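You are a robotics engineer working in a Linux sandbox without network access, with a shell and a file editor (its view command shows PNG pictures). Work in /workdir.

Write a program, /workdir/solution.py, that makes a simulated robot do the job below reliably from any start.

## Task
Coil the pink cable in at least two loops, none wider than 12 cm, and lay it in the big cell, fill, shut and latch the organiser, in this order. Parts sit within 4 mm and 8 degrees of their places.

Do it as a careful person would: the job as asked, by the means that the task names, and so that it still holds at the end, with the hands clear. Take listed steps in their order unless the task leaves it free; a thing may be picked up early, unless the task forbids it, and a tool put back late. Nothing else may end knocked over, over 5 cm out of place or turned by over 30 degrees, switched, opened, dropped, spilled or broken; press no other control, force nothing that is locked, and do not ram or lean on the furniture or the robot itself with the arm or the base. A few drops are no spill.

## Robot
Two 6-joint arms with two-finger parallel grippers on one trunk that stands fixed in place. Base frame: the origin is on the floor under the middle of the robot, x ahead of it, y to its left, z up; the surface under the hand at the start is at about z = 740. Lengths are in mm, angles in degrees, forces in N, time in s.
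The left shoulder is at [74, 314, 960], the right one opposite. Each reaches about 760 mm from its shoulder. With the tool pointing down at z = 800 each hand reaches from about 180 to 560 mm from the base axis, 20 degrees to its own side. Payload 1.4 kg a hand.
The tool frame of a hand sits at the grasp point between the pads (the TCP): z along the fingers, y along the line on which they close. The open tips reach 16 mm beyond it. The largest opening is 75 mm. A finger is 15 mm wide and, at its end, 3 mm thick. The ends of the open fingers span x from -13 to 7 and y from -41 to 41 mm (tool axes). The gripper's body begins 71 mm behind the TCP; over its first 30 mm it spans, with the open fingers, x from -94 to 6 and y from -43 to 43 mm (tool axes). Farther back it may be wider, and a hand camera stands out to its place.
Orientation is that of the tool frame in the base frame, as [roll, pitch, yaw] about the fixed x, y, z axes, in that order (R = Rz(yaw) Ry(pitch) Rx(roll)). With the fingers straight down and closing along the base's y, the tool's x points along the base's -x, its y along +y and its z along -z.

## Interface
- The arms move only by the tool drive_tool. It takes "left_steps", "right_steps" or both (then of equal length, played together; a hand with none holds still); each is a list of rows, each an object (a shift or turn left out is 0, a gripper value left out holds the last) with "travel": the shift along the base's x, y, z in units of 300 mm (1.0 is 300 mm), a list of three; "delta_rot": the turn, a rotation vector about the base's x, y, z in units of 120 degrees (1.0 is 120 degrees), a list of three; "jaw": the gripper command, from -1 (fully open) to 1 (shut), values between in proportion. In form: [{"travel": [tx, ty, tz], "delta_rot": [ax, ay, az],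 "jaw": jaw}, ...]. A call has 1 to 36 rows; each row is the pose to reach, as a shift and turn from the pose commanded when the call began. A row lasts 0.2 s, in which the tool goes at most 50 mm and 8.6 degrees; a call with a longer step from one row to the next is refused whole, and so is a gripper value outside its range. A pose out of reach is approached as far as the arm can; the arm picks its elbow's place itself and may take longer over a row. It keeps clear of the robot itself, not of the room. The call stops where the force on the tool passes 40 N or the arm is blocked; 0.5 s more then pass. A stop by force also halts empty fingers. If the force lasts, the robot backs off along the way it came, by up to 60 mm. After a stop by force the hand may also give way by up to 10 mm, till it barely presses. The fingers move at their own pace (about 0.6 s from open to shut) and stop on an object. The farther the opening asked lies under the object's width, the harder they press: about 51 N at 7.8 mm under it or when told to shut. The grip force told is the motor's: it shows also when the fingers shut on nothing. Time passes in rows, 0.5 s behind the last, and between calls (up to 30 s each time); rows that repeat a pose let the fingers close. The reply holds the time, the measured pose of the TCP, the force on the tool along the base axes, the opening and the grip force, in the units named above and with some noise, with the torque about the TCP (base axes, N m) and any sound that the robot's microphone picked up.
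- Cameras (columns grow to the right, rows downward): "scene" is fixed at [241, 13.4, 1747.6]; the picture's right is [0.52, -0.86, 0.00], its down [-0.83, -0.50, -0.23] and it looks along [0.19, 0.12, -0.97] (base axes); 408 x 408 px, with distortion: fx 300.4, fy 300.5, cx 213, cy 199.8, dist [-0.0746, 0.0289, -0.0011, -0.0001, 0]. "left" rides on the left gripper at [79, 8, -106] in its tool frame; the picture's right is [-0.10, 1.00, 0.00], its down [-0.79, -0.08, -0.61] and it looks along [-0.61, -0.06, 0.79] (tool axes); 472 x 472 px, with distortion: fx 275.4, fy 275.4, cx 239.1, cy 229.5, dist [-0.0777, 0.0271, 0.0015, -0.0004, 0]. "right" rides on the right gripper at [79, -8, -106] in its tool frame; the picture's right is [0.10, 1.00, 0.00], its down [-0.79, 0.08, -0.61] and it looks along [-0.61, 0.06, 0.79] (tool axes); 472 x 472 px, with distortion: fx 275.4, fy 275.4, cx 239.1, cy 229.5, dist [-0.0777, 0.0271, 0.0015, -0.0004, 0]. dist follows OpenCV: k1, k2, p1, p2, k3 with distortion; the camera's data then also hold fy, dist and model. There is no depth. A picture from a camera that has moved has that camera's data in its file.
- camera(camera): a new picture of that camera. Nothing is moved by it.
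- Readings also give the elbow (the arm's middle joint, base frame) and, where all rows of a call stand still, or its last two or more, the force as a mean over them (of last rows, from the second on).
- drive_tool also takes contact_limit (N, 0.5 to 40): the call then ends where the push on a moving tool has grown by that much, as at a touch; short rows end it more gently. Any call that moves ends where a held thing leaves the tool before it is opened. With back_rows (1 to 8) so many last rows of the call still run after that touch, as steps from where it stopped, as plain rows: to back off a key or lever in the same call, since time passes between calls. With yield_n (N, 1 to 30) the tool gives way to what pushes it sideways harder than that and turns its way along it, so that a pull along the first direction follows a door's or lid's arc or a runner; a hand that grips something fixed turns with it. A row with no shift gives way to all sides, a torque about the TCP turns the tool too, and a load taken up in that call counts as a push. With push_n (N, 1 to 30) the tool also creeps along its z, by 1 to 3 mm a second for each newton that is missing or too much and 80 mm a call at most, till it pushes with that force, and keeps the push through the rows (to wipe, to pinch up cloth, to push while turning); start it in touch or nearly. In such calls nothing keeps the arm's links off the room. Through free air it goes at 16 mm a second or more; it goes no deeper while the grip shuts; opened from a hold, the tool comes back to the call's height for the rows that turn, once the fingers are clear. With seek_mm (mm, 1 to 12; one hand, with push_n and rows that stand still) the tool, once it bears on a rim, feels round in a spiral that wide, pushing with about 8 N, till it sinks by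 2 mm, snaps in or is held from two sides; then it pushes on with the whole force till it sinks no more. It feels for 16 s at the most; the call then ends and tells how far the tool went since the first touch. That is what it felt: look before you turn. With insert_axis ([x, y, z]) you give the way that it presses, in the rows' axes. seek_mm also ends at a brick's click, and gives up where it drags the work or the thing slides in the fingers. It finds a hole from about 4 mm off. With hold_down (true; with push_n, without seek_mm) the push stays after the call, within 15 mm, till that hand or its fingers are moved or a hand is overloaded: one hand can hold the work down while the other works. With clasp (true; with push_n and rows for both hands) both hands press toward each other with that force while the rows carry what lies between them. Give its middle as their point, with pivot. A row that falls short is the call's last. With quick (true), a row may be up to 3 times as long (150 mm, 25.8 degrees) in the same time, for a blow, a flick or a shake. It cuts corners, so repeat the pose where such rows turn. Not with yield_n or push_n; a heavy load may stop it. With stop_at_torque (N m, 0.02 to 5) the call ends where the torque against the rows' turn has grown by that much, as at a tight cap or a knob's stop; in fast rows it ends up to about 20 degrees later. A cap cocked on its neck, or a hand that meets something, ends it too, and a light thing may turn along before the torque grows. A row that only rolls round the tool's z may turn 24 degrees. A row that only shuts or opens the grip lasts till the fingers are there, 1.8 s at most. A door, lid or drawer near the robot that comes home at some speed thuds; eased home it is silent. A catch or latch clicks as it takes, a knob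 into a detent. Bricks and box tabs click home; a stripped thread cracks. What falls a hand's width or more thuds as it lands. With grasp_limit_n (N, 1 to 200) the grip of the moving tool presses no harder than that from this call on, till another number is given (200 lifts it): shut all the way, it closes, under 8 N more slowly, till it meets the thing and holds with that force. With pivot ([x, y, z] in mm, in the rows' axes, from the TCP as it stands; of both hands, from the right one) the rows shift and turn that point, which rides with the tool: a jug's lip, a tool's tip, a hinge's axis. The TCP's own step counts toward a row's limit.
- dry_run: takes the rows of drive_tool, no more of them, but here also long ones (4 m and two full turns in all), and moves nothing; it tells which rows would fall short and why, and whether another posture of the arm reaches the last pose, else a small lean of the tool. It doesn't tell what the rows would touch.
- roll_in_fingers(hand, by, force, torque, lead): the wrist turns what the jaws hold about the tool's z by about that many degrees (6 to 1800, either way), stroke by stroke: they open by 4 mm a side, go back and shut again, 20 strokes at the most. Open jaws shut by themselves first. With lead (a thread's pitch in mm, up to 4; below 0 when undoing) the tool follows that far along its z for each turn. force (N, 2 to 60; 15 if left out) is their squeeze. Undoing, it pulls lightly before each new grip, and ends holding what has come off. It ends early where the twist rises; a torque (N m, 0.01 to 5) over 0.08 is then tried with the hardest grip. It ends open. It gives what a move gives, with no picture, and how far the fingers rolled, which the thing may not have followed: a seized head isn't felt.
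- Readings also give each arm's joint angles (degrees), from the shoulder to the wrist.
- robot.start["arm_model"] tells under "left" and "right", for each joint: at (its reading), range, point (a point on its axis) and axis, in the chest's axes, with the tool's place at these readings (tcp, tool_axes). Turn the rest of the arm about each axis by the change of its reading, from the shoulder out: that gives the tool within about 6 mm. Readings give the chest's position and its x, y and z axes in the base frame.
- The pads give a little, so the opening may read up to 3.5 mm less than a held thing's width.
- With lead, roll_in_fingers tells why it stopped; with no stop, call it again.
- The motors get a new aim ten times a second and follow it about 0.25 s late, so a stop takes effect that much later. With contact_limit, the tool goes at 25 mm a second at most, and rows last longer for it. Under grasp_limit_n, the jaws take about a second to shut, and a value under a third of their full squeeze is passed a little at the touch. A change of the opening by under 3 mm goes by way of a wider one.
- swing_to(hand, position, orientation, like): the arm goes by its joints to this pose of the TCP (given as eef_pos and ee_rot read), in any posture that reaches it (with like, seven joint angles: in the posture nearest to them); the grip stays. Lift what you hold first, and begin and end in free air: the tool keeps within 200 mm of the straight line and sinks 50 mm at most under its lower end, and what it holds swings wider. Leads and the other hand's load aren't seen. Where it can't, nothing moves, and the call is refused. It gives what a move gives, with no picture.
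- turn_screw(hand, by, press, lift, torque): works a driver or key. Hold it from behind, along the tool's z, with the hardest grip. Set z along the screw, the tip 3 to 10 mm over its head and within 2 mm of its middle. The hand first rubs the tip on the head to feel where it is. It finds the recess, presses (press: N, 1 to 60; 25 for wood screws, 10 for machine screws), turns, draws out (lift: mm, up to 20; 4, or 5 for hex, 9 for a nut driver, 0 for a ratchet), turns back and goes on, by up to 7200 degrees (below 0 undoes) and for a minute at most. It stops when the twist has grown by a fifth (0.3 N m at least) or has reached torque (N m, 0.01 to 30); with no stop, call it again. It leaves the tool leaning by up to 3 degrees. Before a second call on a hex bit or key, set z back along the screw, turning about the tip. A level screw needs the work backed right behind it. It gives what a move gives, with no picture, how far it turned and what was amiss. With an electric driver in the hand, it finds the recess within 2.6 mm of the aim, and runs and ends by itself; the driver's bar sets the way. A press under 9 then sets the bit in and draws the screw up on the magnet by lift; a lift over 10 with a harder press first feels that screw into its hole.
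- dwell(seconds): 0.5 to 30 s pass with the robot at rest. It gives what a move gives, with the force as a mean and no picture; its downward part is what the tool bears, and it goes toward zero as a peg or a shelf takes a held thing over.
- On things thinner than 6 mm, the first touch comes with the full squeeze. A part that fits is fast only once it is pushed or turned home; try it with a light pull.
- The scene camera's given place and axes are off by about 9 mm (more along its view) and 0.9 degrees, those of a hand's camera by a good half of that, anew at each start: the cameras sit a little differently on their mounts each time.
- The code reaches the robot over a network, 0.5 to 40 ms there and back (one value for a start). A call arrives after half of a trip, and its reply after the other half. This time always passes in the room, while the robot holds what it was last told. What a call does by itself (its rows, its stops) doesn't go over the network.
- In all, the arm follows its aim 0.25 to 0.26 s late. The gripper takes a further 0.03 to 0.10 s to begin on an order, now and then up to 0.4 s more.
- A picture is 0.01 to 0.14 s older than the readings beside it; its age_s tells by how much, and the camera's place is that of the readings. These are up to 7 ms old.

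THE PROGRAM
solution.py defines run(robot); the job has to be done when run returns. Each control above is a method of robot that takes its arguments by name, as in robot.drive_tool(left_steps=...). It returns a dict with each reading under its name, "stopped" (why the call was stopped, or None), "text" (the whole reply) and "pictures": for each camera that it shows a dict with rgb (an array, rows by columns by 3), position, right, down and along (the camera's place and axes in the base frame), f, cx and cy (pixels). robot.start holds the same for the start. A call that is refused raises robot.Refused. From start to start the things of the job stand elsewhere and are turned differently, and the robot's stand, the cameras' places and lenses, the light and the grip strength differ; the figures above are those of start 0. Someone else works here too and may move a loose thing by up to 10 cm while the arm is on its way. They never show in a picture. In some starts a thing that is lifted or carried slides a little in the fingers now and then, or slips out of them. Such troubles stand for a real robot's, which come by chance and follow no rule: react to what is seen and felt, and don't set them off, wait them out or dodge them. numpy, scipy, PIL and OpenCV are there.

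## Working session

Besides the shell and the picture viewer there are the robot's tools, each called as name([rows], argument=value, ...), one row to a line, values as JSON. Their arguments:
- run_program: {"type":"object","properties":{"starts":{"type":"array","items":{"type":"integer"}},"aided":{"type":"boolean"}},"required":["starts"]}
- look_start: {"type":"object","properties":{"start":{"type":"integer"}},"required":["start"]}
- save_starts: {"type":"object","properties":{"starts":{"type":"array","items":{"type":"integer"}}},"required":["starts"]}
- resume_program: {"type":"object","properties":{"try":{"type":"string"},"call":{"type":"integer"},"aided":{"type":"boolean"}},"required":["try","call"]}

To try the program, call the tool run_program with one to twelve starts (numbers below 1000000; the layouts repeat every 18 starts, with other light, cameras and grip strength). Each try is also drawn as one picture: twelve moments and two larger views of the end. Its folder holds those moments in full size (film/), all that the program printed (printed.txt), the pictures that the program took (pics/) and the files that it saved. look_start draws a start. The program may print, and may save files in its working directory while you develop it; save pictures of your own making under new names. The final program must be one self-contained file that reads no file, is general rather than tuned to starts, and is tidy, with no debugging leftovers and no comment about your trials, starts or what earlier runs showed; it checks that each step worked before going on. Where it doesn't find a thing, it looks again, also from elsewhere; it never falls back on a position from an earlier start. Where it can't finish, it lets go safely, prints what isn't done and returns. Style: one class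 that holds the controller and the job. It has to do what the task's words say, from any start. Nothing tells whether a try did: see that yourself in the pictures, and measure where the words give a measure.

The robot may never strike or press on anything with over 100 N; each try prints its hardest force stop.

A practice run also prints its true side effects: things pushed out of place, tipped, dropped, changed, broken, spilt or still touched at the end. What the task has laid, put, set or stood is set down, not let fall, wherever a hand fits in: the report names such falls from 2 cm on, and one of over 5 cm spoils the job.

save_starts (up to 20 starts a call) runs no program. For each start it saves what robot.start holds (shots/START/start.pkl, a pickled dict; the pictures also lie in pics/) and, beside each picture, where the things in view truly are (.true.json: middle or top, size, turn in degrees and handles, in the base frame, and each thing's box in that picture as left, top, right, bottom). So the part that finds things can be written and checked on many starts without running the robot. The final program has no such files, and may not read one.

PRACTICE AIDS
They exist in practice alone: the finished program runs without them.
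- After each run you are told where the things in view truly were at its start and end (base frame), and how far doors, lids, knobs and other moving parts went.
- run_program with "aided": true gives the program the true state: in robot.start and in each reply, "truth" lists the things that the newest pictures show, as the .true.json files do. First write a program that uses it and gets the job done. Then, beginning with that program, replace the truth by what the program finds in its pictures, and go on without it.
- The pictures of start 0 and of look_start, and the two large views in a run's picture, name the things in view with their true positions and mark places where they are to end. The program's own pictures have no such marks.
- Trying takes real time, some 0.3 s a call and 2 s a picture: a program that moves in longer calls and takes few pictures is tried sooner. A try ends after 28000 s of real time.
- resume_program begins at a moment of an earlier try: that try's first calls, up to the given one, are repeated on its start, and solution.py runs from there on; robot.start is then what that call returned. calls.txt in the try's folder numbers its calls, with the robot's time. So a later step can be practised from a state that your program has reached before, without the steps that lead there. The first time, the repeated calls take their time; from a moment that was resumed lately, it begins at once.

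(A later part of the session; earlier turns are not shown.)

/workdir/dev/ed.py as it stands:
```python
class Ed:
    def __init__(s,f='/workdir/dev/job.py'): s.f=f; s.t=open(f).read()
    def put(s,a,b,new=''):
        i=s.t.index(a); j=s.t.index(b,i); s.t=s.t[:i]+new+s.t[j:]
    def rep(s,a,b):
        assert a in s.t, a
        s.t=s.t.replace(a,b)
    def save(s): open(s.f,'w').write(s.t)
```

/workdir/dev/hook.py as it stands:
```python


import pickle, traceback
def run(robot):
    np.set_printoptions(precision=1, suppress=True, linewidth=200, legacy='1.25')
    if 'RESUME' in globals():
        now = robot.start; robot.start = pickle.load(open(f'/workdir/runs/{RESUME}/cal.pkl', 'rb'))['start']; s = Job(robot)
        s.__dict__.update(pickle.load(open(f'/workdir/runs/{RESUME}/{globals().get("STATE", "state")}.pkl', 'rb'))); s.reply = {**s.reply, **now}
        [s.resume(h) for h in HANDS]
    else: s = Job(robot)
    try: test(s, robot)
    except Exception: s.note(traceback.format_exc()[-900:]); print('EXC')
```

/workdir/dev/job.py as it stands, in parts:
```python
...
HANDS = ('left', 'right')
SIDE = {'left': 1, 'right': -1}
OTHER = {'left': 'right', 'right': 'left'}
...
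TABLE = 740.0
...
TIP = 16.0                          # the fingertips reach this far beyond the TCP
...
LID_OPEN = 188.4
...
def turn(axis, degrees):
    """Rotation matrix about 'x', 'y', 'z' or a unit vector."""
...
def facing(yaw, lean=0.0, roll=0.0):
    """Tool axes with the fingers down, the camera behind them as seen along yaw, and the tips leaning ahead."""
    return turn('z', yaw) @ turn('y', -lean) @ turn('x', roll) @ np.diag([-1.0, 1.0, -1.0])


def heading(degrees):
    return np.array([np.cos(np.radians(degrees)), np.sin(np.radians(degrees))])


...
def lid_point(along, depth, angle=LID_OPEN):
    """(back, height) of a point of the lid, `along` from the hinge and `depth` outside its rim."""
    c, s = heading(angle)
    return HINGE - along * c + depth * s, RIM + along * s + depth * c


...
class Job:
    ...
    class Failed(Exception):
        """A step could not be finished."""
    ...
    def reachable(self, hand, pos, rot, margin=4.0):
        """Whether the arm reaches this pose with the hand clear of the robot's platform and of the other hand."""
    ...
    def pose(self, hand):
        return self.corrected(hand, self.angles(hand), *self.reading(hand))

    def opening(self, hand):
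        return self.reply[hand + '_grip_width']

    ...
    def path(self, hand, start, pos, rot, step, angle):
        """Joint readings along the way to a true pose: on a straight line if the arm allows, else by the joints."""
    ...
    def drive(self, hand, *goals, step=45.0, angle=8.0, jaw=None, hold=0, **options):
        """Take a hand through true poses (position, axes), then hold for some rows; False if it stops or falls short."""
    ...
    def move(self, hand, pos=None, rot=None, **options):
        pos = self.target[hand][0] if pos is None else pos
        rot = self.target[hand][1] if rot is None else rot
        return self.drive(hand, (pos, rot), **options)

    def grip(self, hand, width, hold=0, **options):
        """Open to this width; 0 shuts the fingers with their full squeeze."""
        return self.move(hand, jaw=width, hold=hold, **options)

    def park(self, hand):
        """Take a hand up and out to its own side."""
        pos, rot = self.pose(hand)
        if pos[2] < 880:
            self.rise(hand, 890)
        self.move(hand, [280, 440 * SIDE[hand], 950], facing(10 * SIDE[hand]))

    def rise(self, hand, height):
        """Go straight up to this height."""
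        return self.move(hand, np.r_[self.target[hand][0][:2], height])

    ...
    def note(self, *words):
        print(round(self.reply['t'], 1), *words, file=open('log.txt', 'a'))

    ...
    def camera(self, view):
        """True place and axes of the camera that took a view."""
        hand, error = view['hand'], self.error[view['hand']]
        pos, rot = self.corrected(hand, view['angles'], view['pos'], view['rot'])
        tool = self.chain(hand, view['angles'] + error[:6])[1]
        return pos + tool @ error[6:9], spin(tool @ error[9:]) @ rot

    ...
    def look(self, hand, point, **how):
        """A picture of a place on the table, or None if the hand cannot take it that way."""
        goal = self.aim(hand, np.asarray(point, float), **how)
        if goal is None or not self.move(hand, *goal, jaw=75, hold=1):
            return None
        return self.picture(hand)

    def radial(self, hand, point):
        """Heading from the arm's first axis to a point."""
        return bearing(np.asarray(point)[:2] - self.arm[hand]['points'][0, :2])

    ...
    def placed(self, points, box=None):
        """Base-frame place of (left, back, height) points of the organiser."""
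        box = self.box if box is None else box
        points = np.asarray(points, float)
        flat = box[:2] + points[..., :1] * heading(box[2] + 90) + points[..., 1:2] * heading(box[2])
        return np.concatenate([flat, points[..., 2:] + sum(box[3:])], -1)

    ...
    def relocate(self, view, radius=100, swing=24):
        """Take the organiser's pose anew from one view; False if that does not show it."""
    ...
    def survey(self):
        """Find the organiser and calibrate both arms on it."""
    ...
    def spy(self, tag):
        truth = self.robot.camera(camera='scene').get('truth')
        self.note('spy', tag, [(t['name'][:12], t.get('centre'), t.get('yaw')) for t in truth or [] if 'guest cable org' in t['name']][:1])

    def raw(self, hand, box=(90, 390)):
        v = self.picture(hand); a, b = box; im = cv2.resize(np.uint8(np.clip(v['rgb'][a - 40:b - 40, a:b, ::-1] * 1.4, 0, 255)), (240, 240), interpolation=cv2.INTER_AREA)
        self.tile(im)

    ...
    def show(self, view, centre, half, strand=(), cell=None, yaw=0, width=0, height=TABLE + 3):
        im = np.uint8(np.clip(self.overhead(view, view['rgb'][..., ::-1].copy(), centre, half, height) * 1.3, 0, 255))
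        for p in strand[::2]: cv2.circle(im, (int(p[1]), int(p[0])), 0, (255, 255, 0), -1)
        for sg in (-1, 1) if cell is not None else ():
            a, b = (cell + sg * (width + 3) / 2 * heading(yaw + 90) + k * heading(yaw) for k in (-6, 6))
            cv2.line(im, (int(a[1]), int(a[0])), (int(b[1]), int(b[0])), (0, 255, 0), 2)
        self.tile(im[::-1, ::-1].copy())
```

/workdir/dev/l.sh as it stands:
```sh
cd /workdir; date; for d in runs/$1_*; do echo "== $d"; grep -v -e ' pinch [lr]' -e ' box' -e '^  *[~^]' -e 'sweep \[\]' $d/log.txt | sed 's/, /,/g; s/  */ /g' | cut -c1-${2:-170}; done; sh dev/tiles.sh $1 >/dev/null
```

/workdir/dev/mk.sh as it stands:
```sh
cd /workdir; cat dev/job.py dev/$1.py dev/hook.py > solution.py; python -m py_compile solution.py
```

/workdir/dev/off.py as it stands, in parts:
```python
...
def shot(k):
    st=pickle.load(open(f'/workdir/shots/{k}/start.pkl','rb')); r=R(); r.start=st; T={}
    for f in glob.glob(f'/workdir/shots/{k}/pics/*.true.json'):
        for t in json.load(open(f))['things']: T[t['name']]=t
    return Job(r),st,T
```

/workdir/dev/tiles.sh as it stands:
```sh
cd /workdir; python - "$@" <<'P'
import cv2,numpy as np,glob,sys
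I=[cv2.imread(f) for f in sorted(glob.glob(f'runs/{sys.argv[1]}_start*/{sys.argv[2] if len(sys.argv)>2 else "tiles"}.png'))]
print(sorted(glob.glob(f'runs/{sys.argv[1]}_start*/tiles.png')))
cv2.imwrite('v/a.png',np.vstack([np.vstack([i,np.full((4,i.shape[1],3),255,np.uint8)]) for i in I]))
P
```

View /workdir/v/a.png

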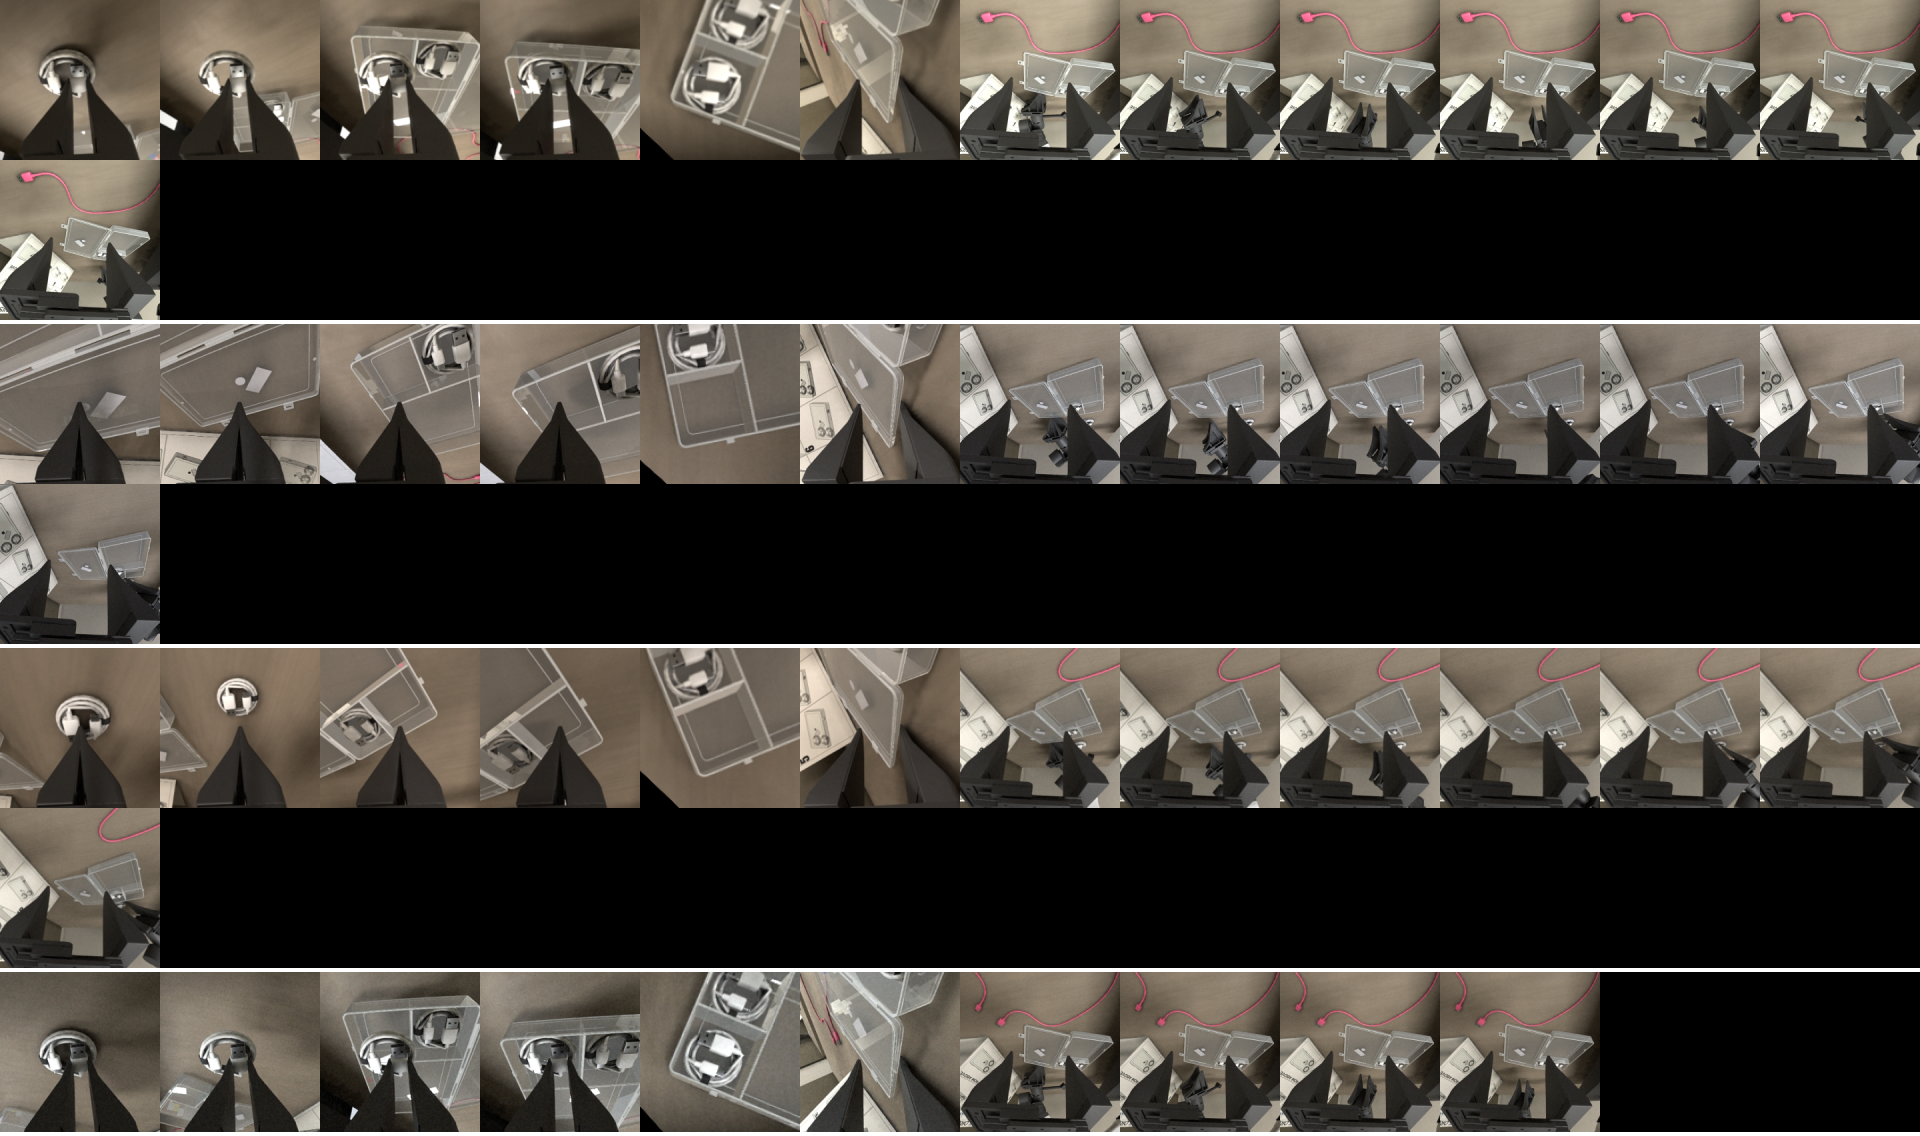

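```bash
cd /workdir
cat > dev/t_l1.py <<'E'

RESUME='052_start57'
def fork(s,hand,angle,radius,aside,lean,share=90,deep=24):
    side=SIDE[hand]; out=np.r_[heading(s.box[2]+side*(90-aside)),0]
    z=-np.sin(np.radians(lean))*out-[0,0,np.cos(np.radians(lean))]
    a=max(angle,90-share)
    n=np.r_[heading(s.box[2])*np.sin(np.radians(a)),np.cos(np.radians(a))]
    y=n-(n@z)*z; y*=side/np.linalg.norm(y)
    rot=np.c_[np.cross(y,z),y,z]
    return s.placed([33.3+side*100.2,*lid_point(radius,4,angle)])+deep*z,rot

def parts(s, tag):
    r = s.robot.camera(camera='scene')
    s.note(tag, [(t['name'][:12], t.get('now') or t.get('centre'), t.get('yaw', '')) for t in r.get('truth') or [] if 'organiser' in t['name'] and 'latch' not in t['name']])

def test(s, robot):
    hand = 'left'; aside = -20
    v = s.look('left', s.box[:2], yaw=s.radial('left', s.box), height=900); s.relocate(v)
    s.look('right', s.placed([60, 100, 0])[:2] + [0, 0], yaw=70, lean=40, height=860)
    pos, rot = fork(s, hand, 180, 55, aside, 58); up = rot[:, 1] * np.sign(rot[2, 1])
    tip = np.r_[s.placed([133.5 - 13, 66 + 55, 0])[:2], TABLE + 4]
    pos = tip - TIP * rot[:, 2] + 19.5 * up
    out = np.r_[heading(s.box[2] + 90), 0]
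    s.move(hand, pos + 60 * out + [0, 0, 90], rot, jaw=36)
    s.move(hand, pos + 30 * out + [0, 0, 12], step=25, hold=1); lag = s.pose(hand)[0] - s.target[hand][0]; s.note('lag', lag)
    s.move(hand, pos + 28 * out - lag, step=5, hold=1)
    s.move(hand, pos - lag * [0, 0, 1] - 2 * out, step=8, hold=1); s.note('err', s.pose(hand)[0] - pos); s.raw('left'); s.raw('right', (40, 440)); parts(s, 'in')
    s.move(hand, pos - 4 * out + [0, 0, 14], step=8, hold=1); s.raw('left'); s.raw('right', (40, 440)); parts(s, 'up')
    for angles in ((150,), (135, 120)):
        s.drive(hand, *[fork(s, hand, a, 65, aside, 58, 60) for a in angles], step=20); s.raw('left'); s.raw('right', (40, 440)); parts(s, str(angles))
    s.drive(hand, *[fork(s, hand, a, 65, aside, 58, 60) for a in (135, 150)], step=20); parts(s, 'back'); s.robot.dwell(seconds=2); parts(s, 'later')
    for angles in ((135, 120, 105), (90,), (75,), (60,)):
        s.drive(hand, *[fork(s, hand, a, 65, aside, 58, 60) for a in angles], step=20); s.raw('left'); s.raw('right', (40, 440)); parts(s, str(angles))
    s.move(hand, s.target[hand][0] + 60 * out + [0, 0, 20], step=10); parts(s, 'out'); s.note([l for l in s.reply['text'].split('\n') if 'sound' in l or 'hear' in l])
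    s.robot.dwell(seconds=2); parts(s, 'later'); s.raw('right', (40, 440))
    s.park('left'); s.park('right')
    pickle.dump(dict(error=s.error, box=s.box, level=s.level), open('state.pkl', 'wb'))
E
sh dev/mk.sh t_l1; tail -1 runs/052_start57/calls.txt
```

```text
82 103.1 s drive_tool
```

resume_program(try="052_start57", call=82, aided=true)

```text
start 57: the program ran to its end; ended at 145 s after 52 calls; force stops 0; side effects: none; picture: runs/053_start57/film.png
truly, at the start (base frame, mm): pink cable middle [344.0, -246.0, 742.0]; big cell top [265.0, 21.0, 742.0], turned -114.0 degrees; guest cable organiser middle [277.0, 52.0, 753.0], turned -114.0 degrees; strapped white cable middle [335.0, 100.0, 752.0], turned -114.0 degrees; strapped white cable middle [334.0, 297.0, 750.0], turned -69.0 degrees; organiser lid middle [398.0, -2.0, 751.0], turned to 188.4 degrees (shut 0.0, open 200.0); wide pink plug middle [473.0, -145.0, 744.0], turned -63.0 degrees; small pink plug middle [500.0, -199.0, 743.0], turned -63.0 degrees; leaflet middle [677.0, 85.0, 873.0], turned -100.0 degrees
truly, at the end (base frame, mm): pink cable middle [344.0, -246.0, 742.0]; big cell top [250.0, 11.0, 742.0], turned -119.0 degrees; guest cable organiser middle [265.0, 41.0, 753.0], turned -119.0 degrees; strapped white cable middle [327.0, 83.0, 752.0], turned -119.0 degrees; strapped white cable middle [270.0, 115.0, 752.0], turned -117.0 degrees; small pink plug middle [500.0, -199.0, 743.0], turned -63.0 degrees; wide pink plug middle [473.0, -145.0, 744.0], turned -63.0 degrees; right organiser latch middle [418.0, -108.0, 747.0], turned to 88.0 degrees (shut 0.0, open 110.0)
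truly, parts that move: organiser lid turns from 0 (shut) to 200 (open) degrees: 188.4 at the start, 148.4 to 188.4 on the way, 186.9 at the end; left organiser latch turns from 0 (shut) to 110 (open) degrees: 88 at the start, 88 to 88 on the way, 88 at the end; right organiser latch turns from 0 (shut) to 110 (open) degrees: 88 at the start, 88 to 88 on the way, 88 at the end
```

```bash
cd /workdir && sh dev/l.sh 053 200; tail -3 v/qB.txt
```

```text
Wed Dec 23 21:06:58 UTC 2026
== runs/053_start57
105.9 relocate 32 254 [-0.8 -3.7 -1.3]
113.6 lag [1.6 2.3 8. ]
116.8 err [ 5.7 6. -3.3]
116.8 in [('guest cable ',[277.0,52.0,753.0],-115.0),('organiser li',188.4,'')]
118.2 up [('guest cable ',[269.0,49.0,753.0],-116.0),('organiser li',174.1,'')]
119.8 (150,) [('guest cable ',[274.0,45.0,753.0],-119.0),('organiser li',177.8,'')]
121.6 (135,120) [('guest cable ',[264.0,43.0,753.0],-119.0),('organiser li',148.4,'')]
123.4 back [('guest cable ',[265.0,41.0,753.0],-119.0),('organiser li',186.9,'')]
123.4 later [('guest cable ',[265.0,41.0,753.0],-119.0),('organiser li',186.9,'')]
128.1 (135,120,105) [('guest cable ',[265.0,41.0,753.0],-119.0),('organiser li',186.9,'')]
129.2 (90,) [('guest cable ',[265.0,41.0,753.0],-119.0),('organiser li',186.9,'')]
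130.2 (75,) [('guest cable ',[265.0,41.0,753.0],-119.0),('organiser li',186.9,'')]
131.2 (60,) [('guest cable ',[265.0,41.0,753.0],-119.0),('organiser li',186.9,'')]
133.3 out [('guest cable ',[265.0,41.0,753.0],-119.0),('organiser li',186.9,'')]
133.3 []
133.3 later [('guest cable ',[265.0,41.0,753.0],-119.0),('organiser li',186.9,'')]
3.9 o1 w126 | 2.7 o1 w119 | 4.3 o1 w135 | 1.5 o0 w112 | 10.5 o8 w120 | 5.1 o1 w134 | 3.9 o1 w132 | 4.7 o1 w128 | 12.0 o16 w124 | 3.9 o1 w128 | 3.8 o1 w127 | 7.8 o5 w110 | 4.3 o1 w136 | 15.5 o34 w149 | 4.8 o1 w139 | 12.5 o26 w113 | 3.4 o1 w126 | 2.1 o0 w124 | 3.6 o1 w128 | 2.9 o1 w118
[55. 43. 45. 18.]
[[6.0, -87.0, 282.0, 185.0], [78.0, 22.0, 266.0, 79.0], [74.0, -46.0, 130.0, 58.0], [-55.0, -43.0, 129.0, 15.0], [-31.0, -18.0, 124.0, 5.0], [-41.0, -118.0, 86.0, 7.0], [-2.0, -30.0, 10.0, 6.0]]
```

View /workdir/v/a.png

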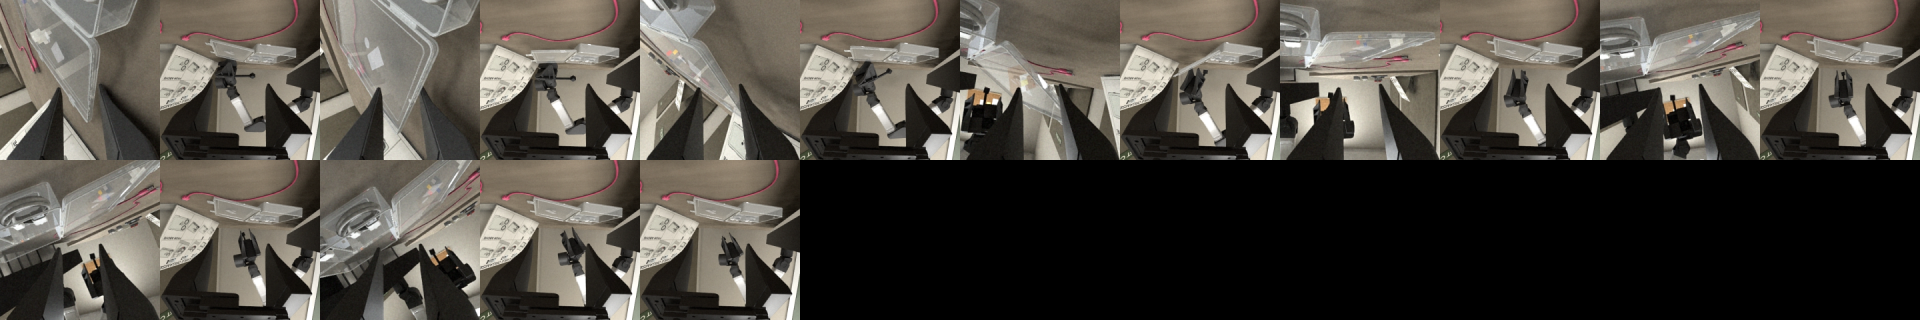

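```bash
cd /workdir
python - <<'E'
import sys; sys.path.insert(0,'dev')
from ed import Ed
e=Ed()
e.rep('''    def plot(self, top, cells):''','''    # ---------------------------------------------------------------- the lid and the latches

    def fork(self, hand, aside, angle, roll, radius, depth, width, lean):
        """Pose of a hand that comes from its side, with the lid's edge this deep on the finger that is outside it."""
        out = np.r_[heading(self.box[2] + SIDE[hand] * (90 - aside)), 0]
        along = -np.sin(np.radians(lean)) * out - [0, 0, np.cos(np.radians(lean))]
        inward = -np.r_[heading(self.box[2]) * np.sin(np.radians(roll)), np.cos(np.radians(roll))]
        inward -= (inward @ along) * along
        inward /= np.linalg.norm(inward)
        edge = self.placed([33.3 + SIDE[hand] * 100.2, *lid_point(radius, 8, angle)])
        across = -SIDE[hand] * inward
        return edge + (depth - TIP) * along + width / 2 * inward, np.c_[np.cross(across, along), across, along]

    def lid_plan(self):
        """The hand that can take the lid farthest, with its poses for raising it and for lowering it."""
        best = (0, None)
        for aside, hand, flat, (lean, least) in product((0, -15, 15, -30, 30), HANDS, (68, 60), ((58, 30), (58, 55), (45, 55), (45, 80))):
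            depth, width = 6.8 / np.cos(np.radians(flat)), 56 if flat > 60 else 40
            raising = [self.fork(hand, aside, angle, angle, 55, depth, width, np.interp(angle, (100, 170), (lean, flat)))
                       for angle in (LID_OPEN, 172, 154, 136, 118, 100)]
            lowering = [self.fork(hand, aside, angle, max(angle, least), 75, 36, 30, lean) for angle in (100, 82, 66, 50, 36)]
            count = 0
            for pose in raising + lowering:
                if not self.reachable(hand, *pose, 6):
                    break
                count += 1
            merit = count - abs(aside) / 25 - (68 - flat) / 8 - (58 - lean) / 20 - least / 60
            if count > len(raising) + 1 and merit > best[0]:
                best = merit, (hand, width, raising, lowering[:count - len(raising)], (aside, flat, lean, least))
        return best[1]

    def plot(self, top, cells):''')
e.save()
E
cat > /tmp/lid.py <<'E'
import sys,time; sys.path.insert(0,'/workdir/dev')
from off import *
s,st,T=shot(0)
L=[(398,95,9),(297,7,-14),(380,10,9),(263,22,-24),(330,-38,0),(256,-7,23),(321,-91,-10),(287,11,-28),(294,-9,1),(239,101,-34),(353,144,23),(417,-27,21),(290,122,35),(360,90,-10),(255,-89,-4),(259,32,-21),(275,-72,4),(304,34,4)]
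s.pose=lambda h:(np.array([280,600*SIDE[h],1250.]),facing(0)); s.reading=s.pose
for k,b in enumerate(L):
    s.box=np.array(b,float); t=time.time(); p=s.lid_plan(); print(k,b,p and (p[0],len(p[3]),p[4]),round(time.time()-t,1))
E
python /tmp/lid.py
```

```text
0 (398, 95, 9) ('left', 5, (-15, 68, 58, 30)) 0.9
1 (297, 7, -14) ('right', 5, (0, 68, 58, 55)) 1.1
2 (380, 10, 9) ('left', 5, (0, 68, 58, 30)) 1.1
3 (263, 22, -24) ('right', 4, (0, 68, 58, 30)) 1.0
4 (330, -38, 0) ('left', 5, (0, 68, 58, 30)) 1.1
5 (256, -7, 23) ('right', 5, (-15, 68, 58, 30)) 0.9
6 (321, -91, -10) ('left', 5, (0, 68, 58, 30)) 1.1
7 (287, 11, -28) ('right', 5, (0, 68, 58, 55)) 1.0
8 (294, -9, 1) ('left', 5, (0, 68, 58, 30)) 1.2
9 (239, 101, -34) ('right', 2, (30, 68, 58, 30)) 0.7
10 (353, 144, 23) ('left', 5, (0, 68, 58, 55)) 1.0
11 (417, -27, 21) ('left', 5, (0, 68, 58, 30)) 1.0
12 (290, 122, 35) ('right', 5, (-15, 68, 58, 30)) 0.7
13 (360, 90, -10) ('right', 5, (0, 68, 58, 30)) 1.0
14 (255, -89, -4) ('left', 5, (0, 68, 58, 55)) 1.4
15 (259, 32, -21) ('right', 4, (0, 68, 58, 55)) 1.0
16 (275, -72, 4) ('left', 5, (0, 68, 58, 55)) 1.2
17 (304, 34, 4) ('right', 5, (0, 68, 58, 30)) 1.1
```

```bash
cd /workdir && python - <<'E'
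import sys; sys.path.insert(0,'dev')
from ed import Ed
e=Ed()
e.rep('''    def plot(self, top, cells):''','''    def view_box(self, hand, **how):
        """Look at the organiser and take its pose anew; gives the view."""
        for aside in (0, 30, -30):
            middle = self.placed([33, 0, 0])[:2]
            view = self.look(hand, middle, yaw=self.radial(hand, middle) + SIDE[hand] * aside, height=890)
            if view and self.relocate(view, **how):
                return view
        raise self.Failed('the organiser was not found again')

    def swing_lid(self):
        """Slip a finger under the side of the lid, take the lid over between both fingers and ease it down."""
        hand = (self.lid_plan() or HANDS)[0]
        self.park(OTHER[hand])
        self.view_box(hand)
        plan = self.lid_plan()
        if plan is None:
            raise self.Failed('no hand can take the lid over')
        hand, width, raising, lowering, how = plan
        self.note('lid', hand, len(lowering), how)
        (pos, rot), out = raising[0], np.r_[heading(self.box[2] + SIDE[hand] * 90), 0]
        self.move(hand, pos + 60 * out + [0, 0, 100], rot, jaw=width)
        self.move(hand, pos + 45 * out + [0, 0, 10], step=25)
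        lag = self.pose(hand)[0] - self.target[hand][0]
        self.move(hand, pos + 40 * out - lag - [0, 0, 7], step=5, hold=1)
        floor = np.clip(self.pose(hand)[0][2] - pos[2], -7, 5)
        self.note('floor', floor, lag, self.reply[hand + '_ft_force'])
        pos = pos + [0, 0, floor + 1.5]
        self.move(hand, pos + 25 * out, step=8)
        self.move(hand, pos + 8 * out + np.clip(self.target[hand][0] - self.pose(hand)[0], -8, 8), step=8)
        self.note('err', self.pose(hand)[0] - pos - 8 * out)
        self.move(hand, self.target[hand][0] + pos - self.pose(hand)[0], step=5)
        self.note('err', self.pose(hand)[0] - pos); self.raw(hand); self.spy('in')
        self.drive(hand, *raising[1:3], step=12, angle=6); self.raw(hand); self.spy('154')
        self.drive(hand, *raising[3:], step=12, angle=6); self.raw(hand); self.spy('100')
        self.move(hand, *lowering[0], step=10, jaw=30); self.raw(hand); self.spy('100')
        self.drive(hand, *lowering[1:], step=12, angle=6); self.raw(hand); self.spy('low')
        self.move(hand, self.target[hand][0] + 45 * out + [0, 0, 4], step=10); self.spy('out')
        self.move(hand, self.target[hand][0] + 20 * out + [0, 0, 90])
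        return hand

    def plot(self, top, cells):''')
e.put("        self.note('spy', tag","\n\n    def raw","        self.note('spy', tag, *[(t['name'][:5], t.get('now', t.get('centre')), t.get('yaw', '')) for t in sorted(truth or [], key=lambda t: t['name']) if 'organiser' in t['name']])")
e.save()
E
cat > dev/t_l2.py <<'E'

def sounds(s): return [l for l in s.reply['text'].split('\n') if any(w in l for w in ('click', 'thud', 'sound', 'hear'))]

def test(s, robot):
    views = s.survey()
    pickle.dump(dict(views=views, error=s.error, box=s.box, start={k: v for k, v in robot.start.items() if k != 'pictures'}), open('cal.pkl', 'wb'))
    hand = s.swing_lid()
    if hand == 'right': s.park('right')
    v = s.view_box('left'); s.show(v, s.placed([33, 0, 0])[:2], 125, height=770)
    pickle.dump(dict(error=s.error, box=s.box, level=s.level), open('state.pkl', 'wb'))
    for hand, left in (('left', 89), ('right', -23)):
        s.park(OTHER[hand]); s.view_box(hand)
        w = 60; back = np.r_[heading(s.box[2]), 0]
        rot = turn(np.r_[heading(s.box[2] + 90), 0], -14) @ facing(s.box[2] - 90 * SIDE[hand])
        near = -rot[:, 1] * np.sign(rot[:, 1] @ back)
        def at(b, z): return s.placed([left, b, z]) - TIP * rot[:, 2] - near * w / 2
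        s.note('reach', s.reachable(hand, at(-74, 758), rot), rot[:, 2])
        s.move(hand, at(-74, 830), rot, jaw=w); s.move(hand, at(-74, 786), step=15)
        lag = s.pose(hand)[0] - s.target[hand][0]; s.raw(hand)
        s.move(hand, at(-73, 760) - lag, step=5, hold=1); s.note('err', s.pose(hand)[0] - at(-73, 760), s.reply[hand + '_ft_force']); s.raw(hand); s.spy('down')
        s.move(hand, at(-73, 753) - lag, step=5, hold=1); s.note('err', s.pose(hand)[0] - at(-73, 760), s.reply[hand + '_ft_force']); s.spy('press')
        for width in (52, 46, 40, 34):
            s.grip(hand, width, hold=1); s.note(s.opening(hand), s.reply[hand + '_grip_force'], s.reply[hand + '_ft_force'], sounds(s)); s.spy(str(width))
        s.raw(hand)
        s.move(hand, s.target[hand][0] + [0, 0, 12], step=6); s.grip(hand, w); s.rise(hand, 850); s.spy('end')
    v = s.view_box('right'); s.show(v, s.placed([33, 0, 0])[:2], 125, height=770)
E
sh dev/mk.sh t_l2
```

```text
(no output)
```

run_program(starts=[2,1,11,13], aided=true)

```text
start 2: the program ran to its end; ended at 126 s after 113 calls; force stops 0; side effects: none; picture: runs/054_start2/film.png
truly, at the start (base frame, mm): pink cable middle [352.0, -336.0, 742.0]; big cell top [382.0, 11.0, 742.0], turned -81.0 degrees; guest cable organiser middle [375.0, 43.0, 753.0], turned -81.0 degrees; strapped white cable middle [397.0, 115.0, 752.0], turned -81.0 degrees; strapped white cable middle [335.0, 274.0, 750.0], turned -89.0 degrees; organiser lid middle [505.0, 65.0, 751.0], turned to 188.4 degrees (shut 0.0, open 200.0); wide pink plug middle [490.0, -249.0, 744.0], turned -68.0 degrees; small pink plug middle [512.0, -305.0, 743.0], turned -68.0 degrees; leaflet middle [709.0, -5.0, 873.0], turned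 -105.0 degrees
truly, at the end (base frame, mm): pink cable middle [352.0, -336.0, 742.0]; big cell top [339.0, -72.0, 742.0], turned -57.0 degrees; guest cable organiser middle [319.0, -45.0, 753.0], turned -57.0 degrees; strapped white cable middle [309.0, 30.0, 752.0], turned -57.0 degrees; organiser lid middle [429.0, 28.0, 751.0], turned to 188.4 degrees (shut 0.0, open 200.0); small pink plug middle [512.0, -305.0, 743.0], turned -68.0 degrees; leaflet middle [709.0, -5.0, 873.0], turned -105.0 degrees
truly, parts that move: organiser lid turns from 0 (shut) to 200 (open) degrees: 188.4 at the start, 118.3 to 188.4 on the way, 188.4 at the end; left organiser latch turns from 0 (shut) to 110 (open) degrees: 88 at the start, 88 to 88.1 on the way, 88.1 at the end; right organiser latch turns from 0 (shut) to 110 (open) degrees: 88 at the start, 88 to 88.1 on the way, 88.1 at the end

start 1: the program ran to its end; ended at 129 s after 116 calls; force stops 0; side effects: none; picture: runs/054_start1/film.png
truly, at the start (base frame, mm): pink cable middle [320.0, -256.0, 742.0]; big cell top [299.0, 6.0, 742.0], turned -104.0 degrees; guest cable organiser middle [305.0, 39.0, 753.0], turned -104.0 degrees; strapped white cable middle [353.0, 96.0, 752.0], turned -104.0 degrees; strapped white cable middle [335.0, 234.0, 750.0], turned -178.0 degrees; organiser lid middle [433.0, 7.0, 751.0], turned to 188.4 degrees (shut 0.0, open 200.0); wide pink plug middle [483.0, -261.0, 744.0], turned -102.0 degrees; small pink plug middle [470.0, -319.0, 743.0], turned -102.0 degrees; leaflet middle [631.0, -44.0, 873.0], turned -94.0 degrees
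truly, at the end (base frame, mm): pink cable middle [321.0, -249.0, 742.0]; big cell top [236.0, 115.0, 742.0], turned -131.0 degrees; guest cable organiser middle [257.0, 141.0, 753.0], turned -131.0 degrees; strapped white cable middle [327.0, 169.0, 752.0], turned -131.0 degrees; strapped white cable middle [338.0, 241.0, 750.0], turned -177.0 degrees; organiser lid middle [356.0, 53.0, 751.0], turned to 188.4 degrees (shut 0.0, open 200.0); right organiser latch middle [374.0, -37.0, 743.0], turned to 88.1 degrees (shut 0.0, open 110.0); left organiser latch middle [448.0, 47.0, 743.0], turned to 88.1 degrees (shut 0.0, open 110.0); leaflet middle [631.0, -44.0, 873.0], turned -94.0 degrees
truly, parts that move: organiser lid turns from 0 (shut) to 200 (open) degrees: 188.4 at the start, 119.6 to 188.4 on the way, 188.4 at the end; right organiser latch turns from 0 (shut) to 110 (open) degrees: 88 at the start, 88 to 88.1 on the way, 88.1 at the end; left organiser latch turns from 0 (shut) to 110 (open) degrees: 88 at the start, 88 to 88.1 on the way, 88.1 at the end

start 11: the program ran to its end; ended at 121 s after 113 calls; force stops 0; side effects: none; picture: runs/054_start11/film.png
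truly, at the start (base frame, mm): pink cable middle [318.0, -271.0, 742.0]; big cell top [419.0, -26.0, 742.0], turned -69.0 degrees; guest cable organiser middle [405.0, 4.0, 753.0], turned -69.0 degrees; strapped white cable middle [413.0, 79.0, 752.0], turned -69.0 degrees; strapped white cable middle [382.0, 204.0, 750.0], turned -165.0 degrees; wide pink plug middle [417.0, -241.0, 744.0], turned -120.0 degrees; small pink plug middle [387.0, -293.0, 743.0], turned -120.0 degrees; organiser lid middle [529.0, 51.0, 751.0], turned to 188.4 degrees (shut 0.0, open 200.0); leaflet middle [721.0, -126.0, 873.0], turned -91.0 degrees
truly, at the end (base frame, mm): pink cable middle [317.0, -273.0, 742.0]; big cell top [424.0, -33.0, 742.0], turned -71.0 degrees; guest cable organiser middle [412.0, -3.0, 753.0], turned -71.0 degrees; strapped white cable middle [420.0, 70.0, 752.0], turned -71.0 degrees; strapped white cable middle [382.0, 204.0, 750.0], turned -165.0 degrees; organiser lid middle [537.0, 40.0, 751.0], turned to 188.4 degrees (shut 0.0, open 200.0); wide pink plug middle [417.0, -244.0, 744.0], turned -113.0 degrees; leaflet middle [725.0, -126.0, 873.0], turned -92.0 degrees
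truly, parts that move: organiser lid turns from 0 (shut) to 200 (open) degrees: 188.4 at the start, 187.8 to 188.4 on the way, 188.4 at the end; left organiser latch turns from 0 (shut) to 110 (open) degrees: 88 at the start, 88 to 88 on the way, 88 at the end; right organiser latch turns from 0 (shut) to 110 (open) degrees: 88 at the start, 88 to 89.2 on the way, 88.5 at the end

start 13: the program ran to its end; ended at 123 s after 110 calls; force stops 0; side effects: none; picture: runs/054_start13/film.png
truly, at the start (base frame, mm): pink cable middle [277.0, -136.0, 742.0]; big cell top [363.0, 90.0, 742.0], turned -100.0 degrees; guest cable organiser middle [366.0, 123.0, 753.0], turned -100.0 degrees; strapped white cable middle [410.0, 183.0, 752.0], turned -100.0 degrees; strapped white cable middle [439.0, 411.0, 750.0], turned 117.0 degrees; small pink plug middle [364.0, -117.0, 743.0], turned -127.0 degrees; wide pink plug middle [401.0, -70.0, 744.0], turned -127.0 degrees; organiser lid middle [497.0, 101.0, 751.0], turned to 188.4 degrees (shut 0.0, open 200.0)
truly, at the end (base frame, mm): pink cable middle [277.0, -136.0, 742.0]; big cell top [375.0, 101.0, 742.0], turned -97.0 degrees; guest cable organiser middle [377.0, 135.0, 753.0], turned -97.0 degrees; strapped white cable middle [415.0, 198.0, 752.0], turned -96.0 degrees; strapped white cable middle [439.0, 411.0, 750.0], turned 117.0 degrees; organiser lid middle [508.0, 120.0, 751.0], turned to 188.4 degrees (shut 0.0, open 200.0); right organiser latch middle [574.0, 56.0, 743.0], turned to 88.0 degrees (shut 0.0, open 110.0); leaflet middle [719.0, 193.0, 873.0], turned -75.0 degrees
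truly, parts that move: organiser lid turns from 0 (shut) to 200 (open) degrees: 188.4 at the start, 188.2 to 188.4 on the way, 188.4 at the end; right organiser latch turns from 0 (shut) to 110 (open) degrees: 88 at the start, 88 to 88 on the way, 88 at the end; left organiser latch turns from 0 (shut) to 110 (open) degrees: 88 at the start, 88 to 88 on the way, 88 at the end
```

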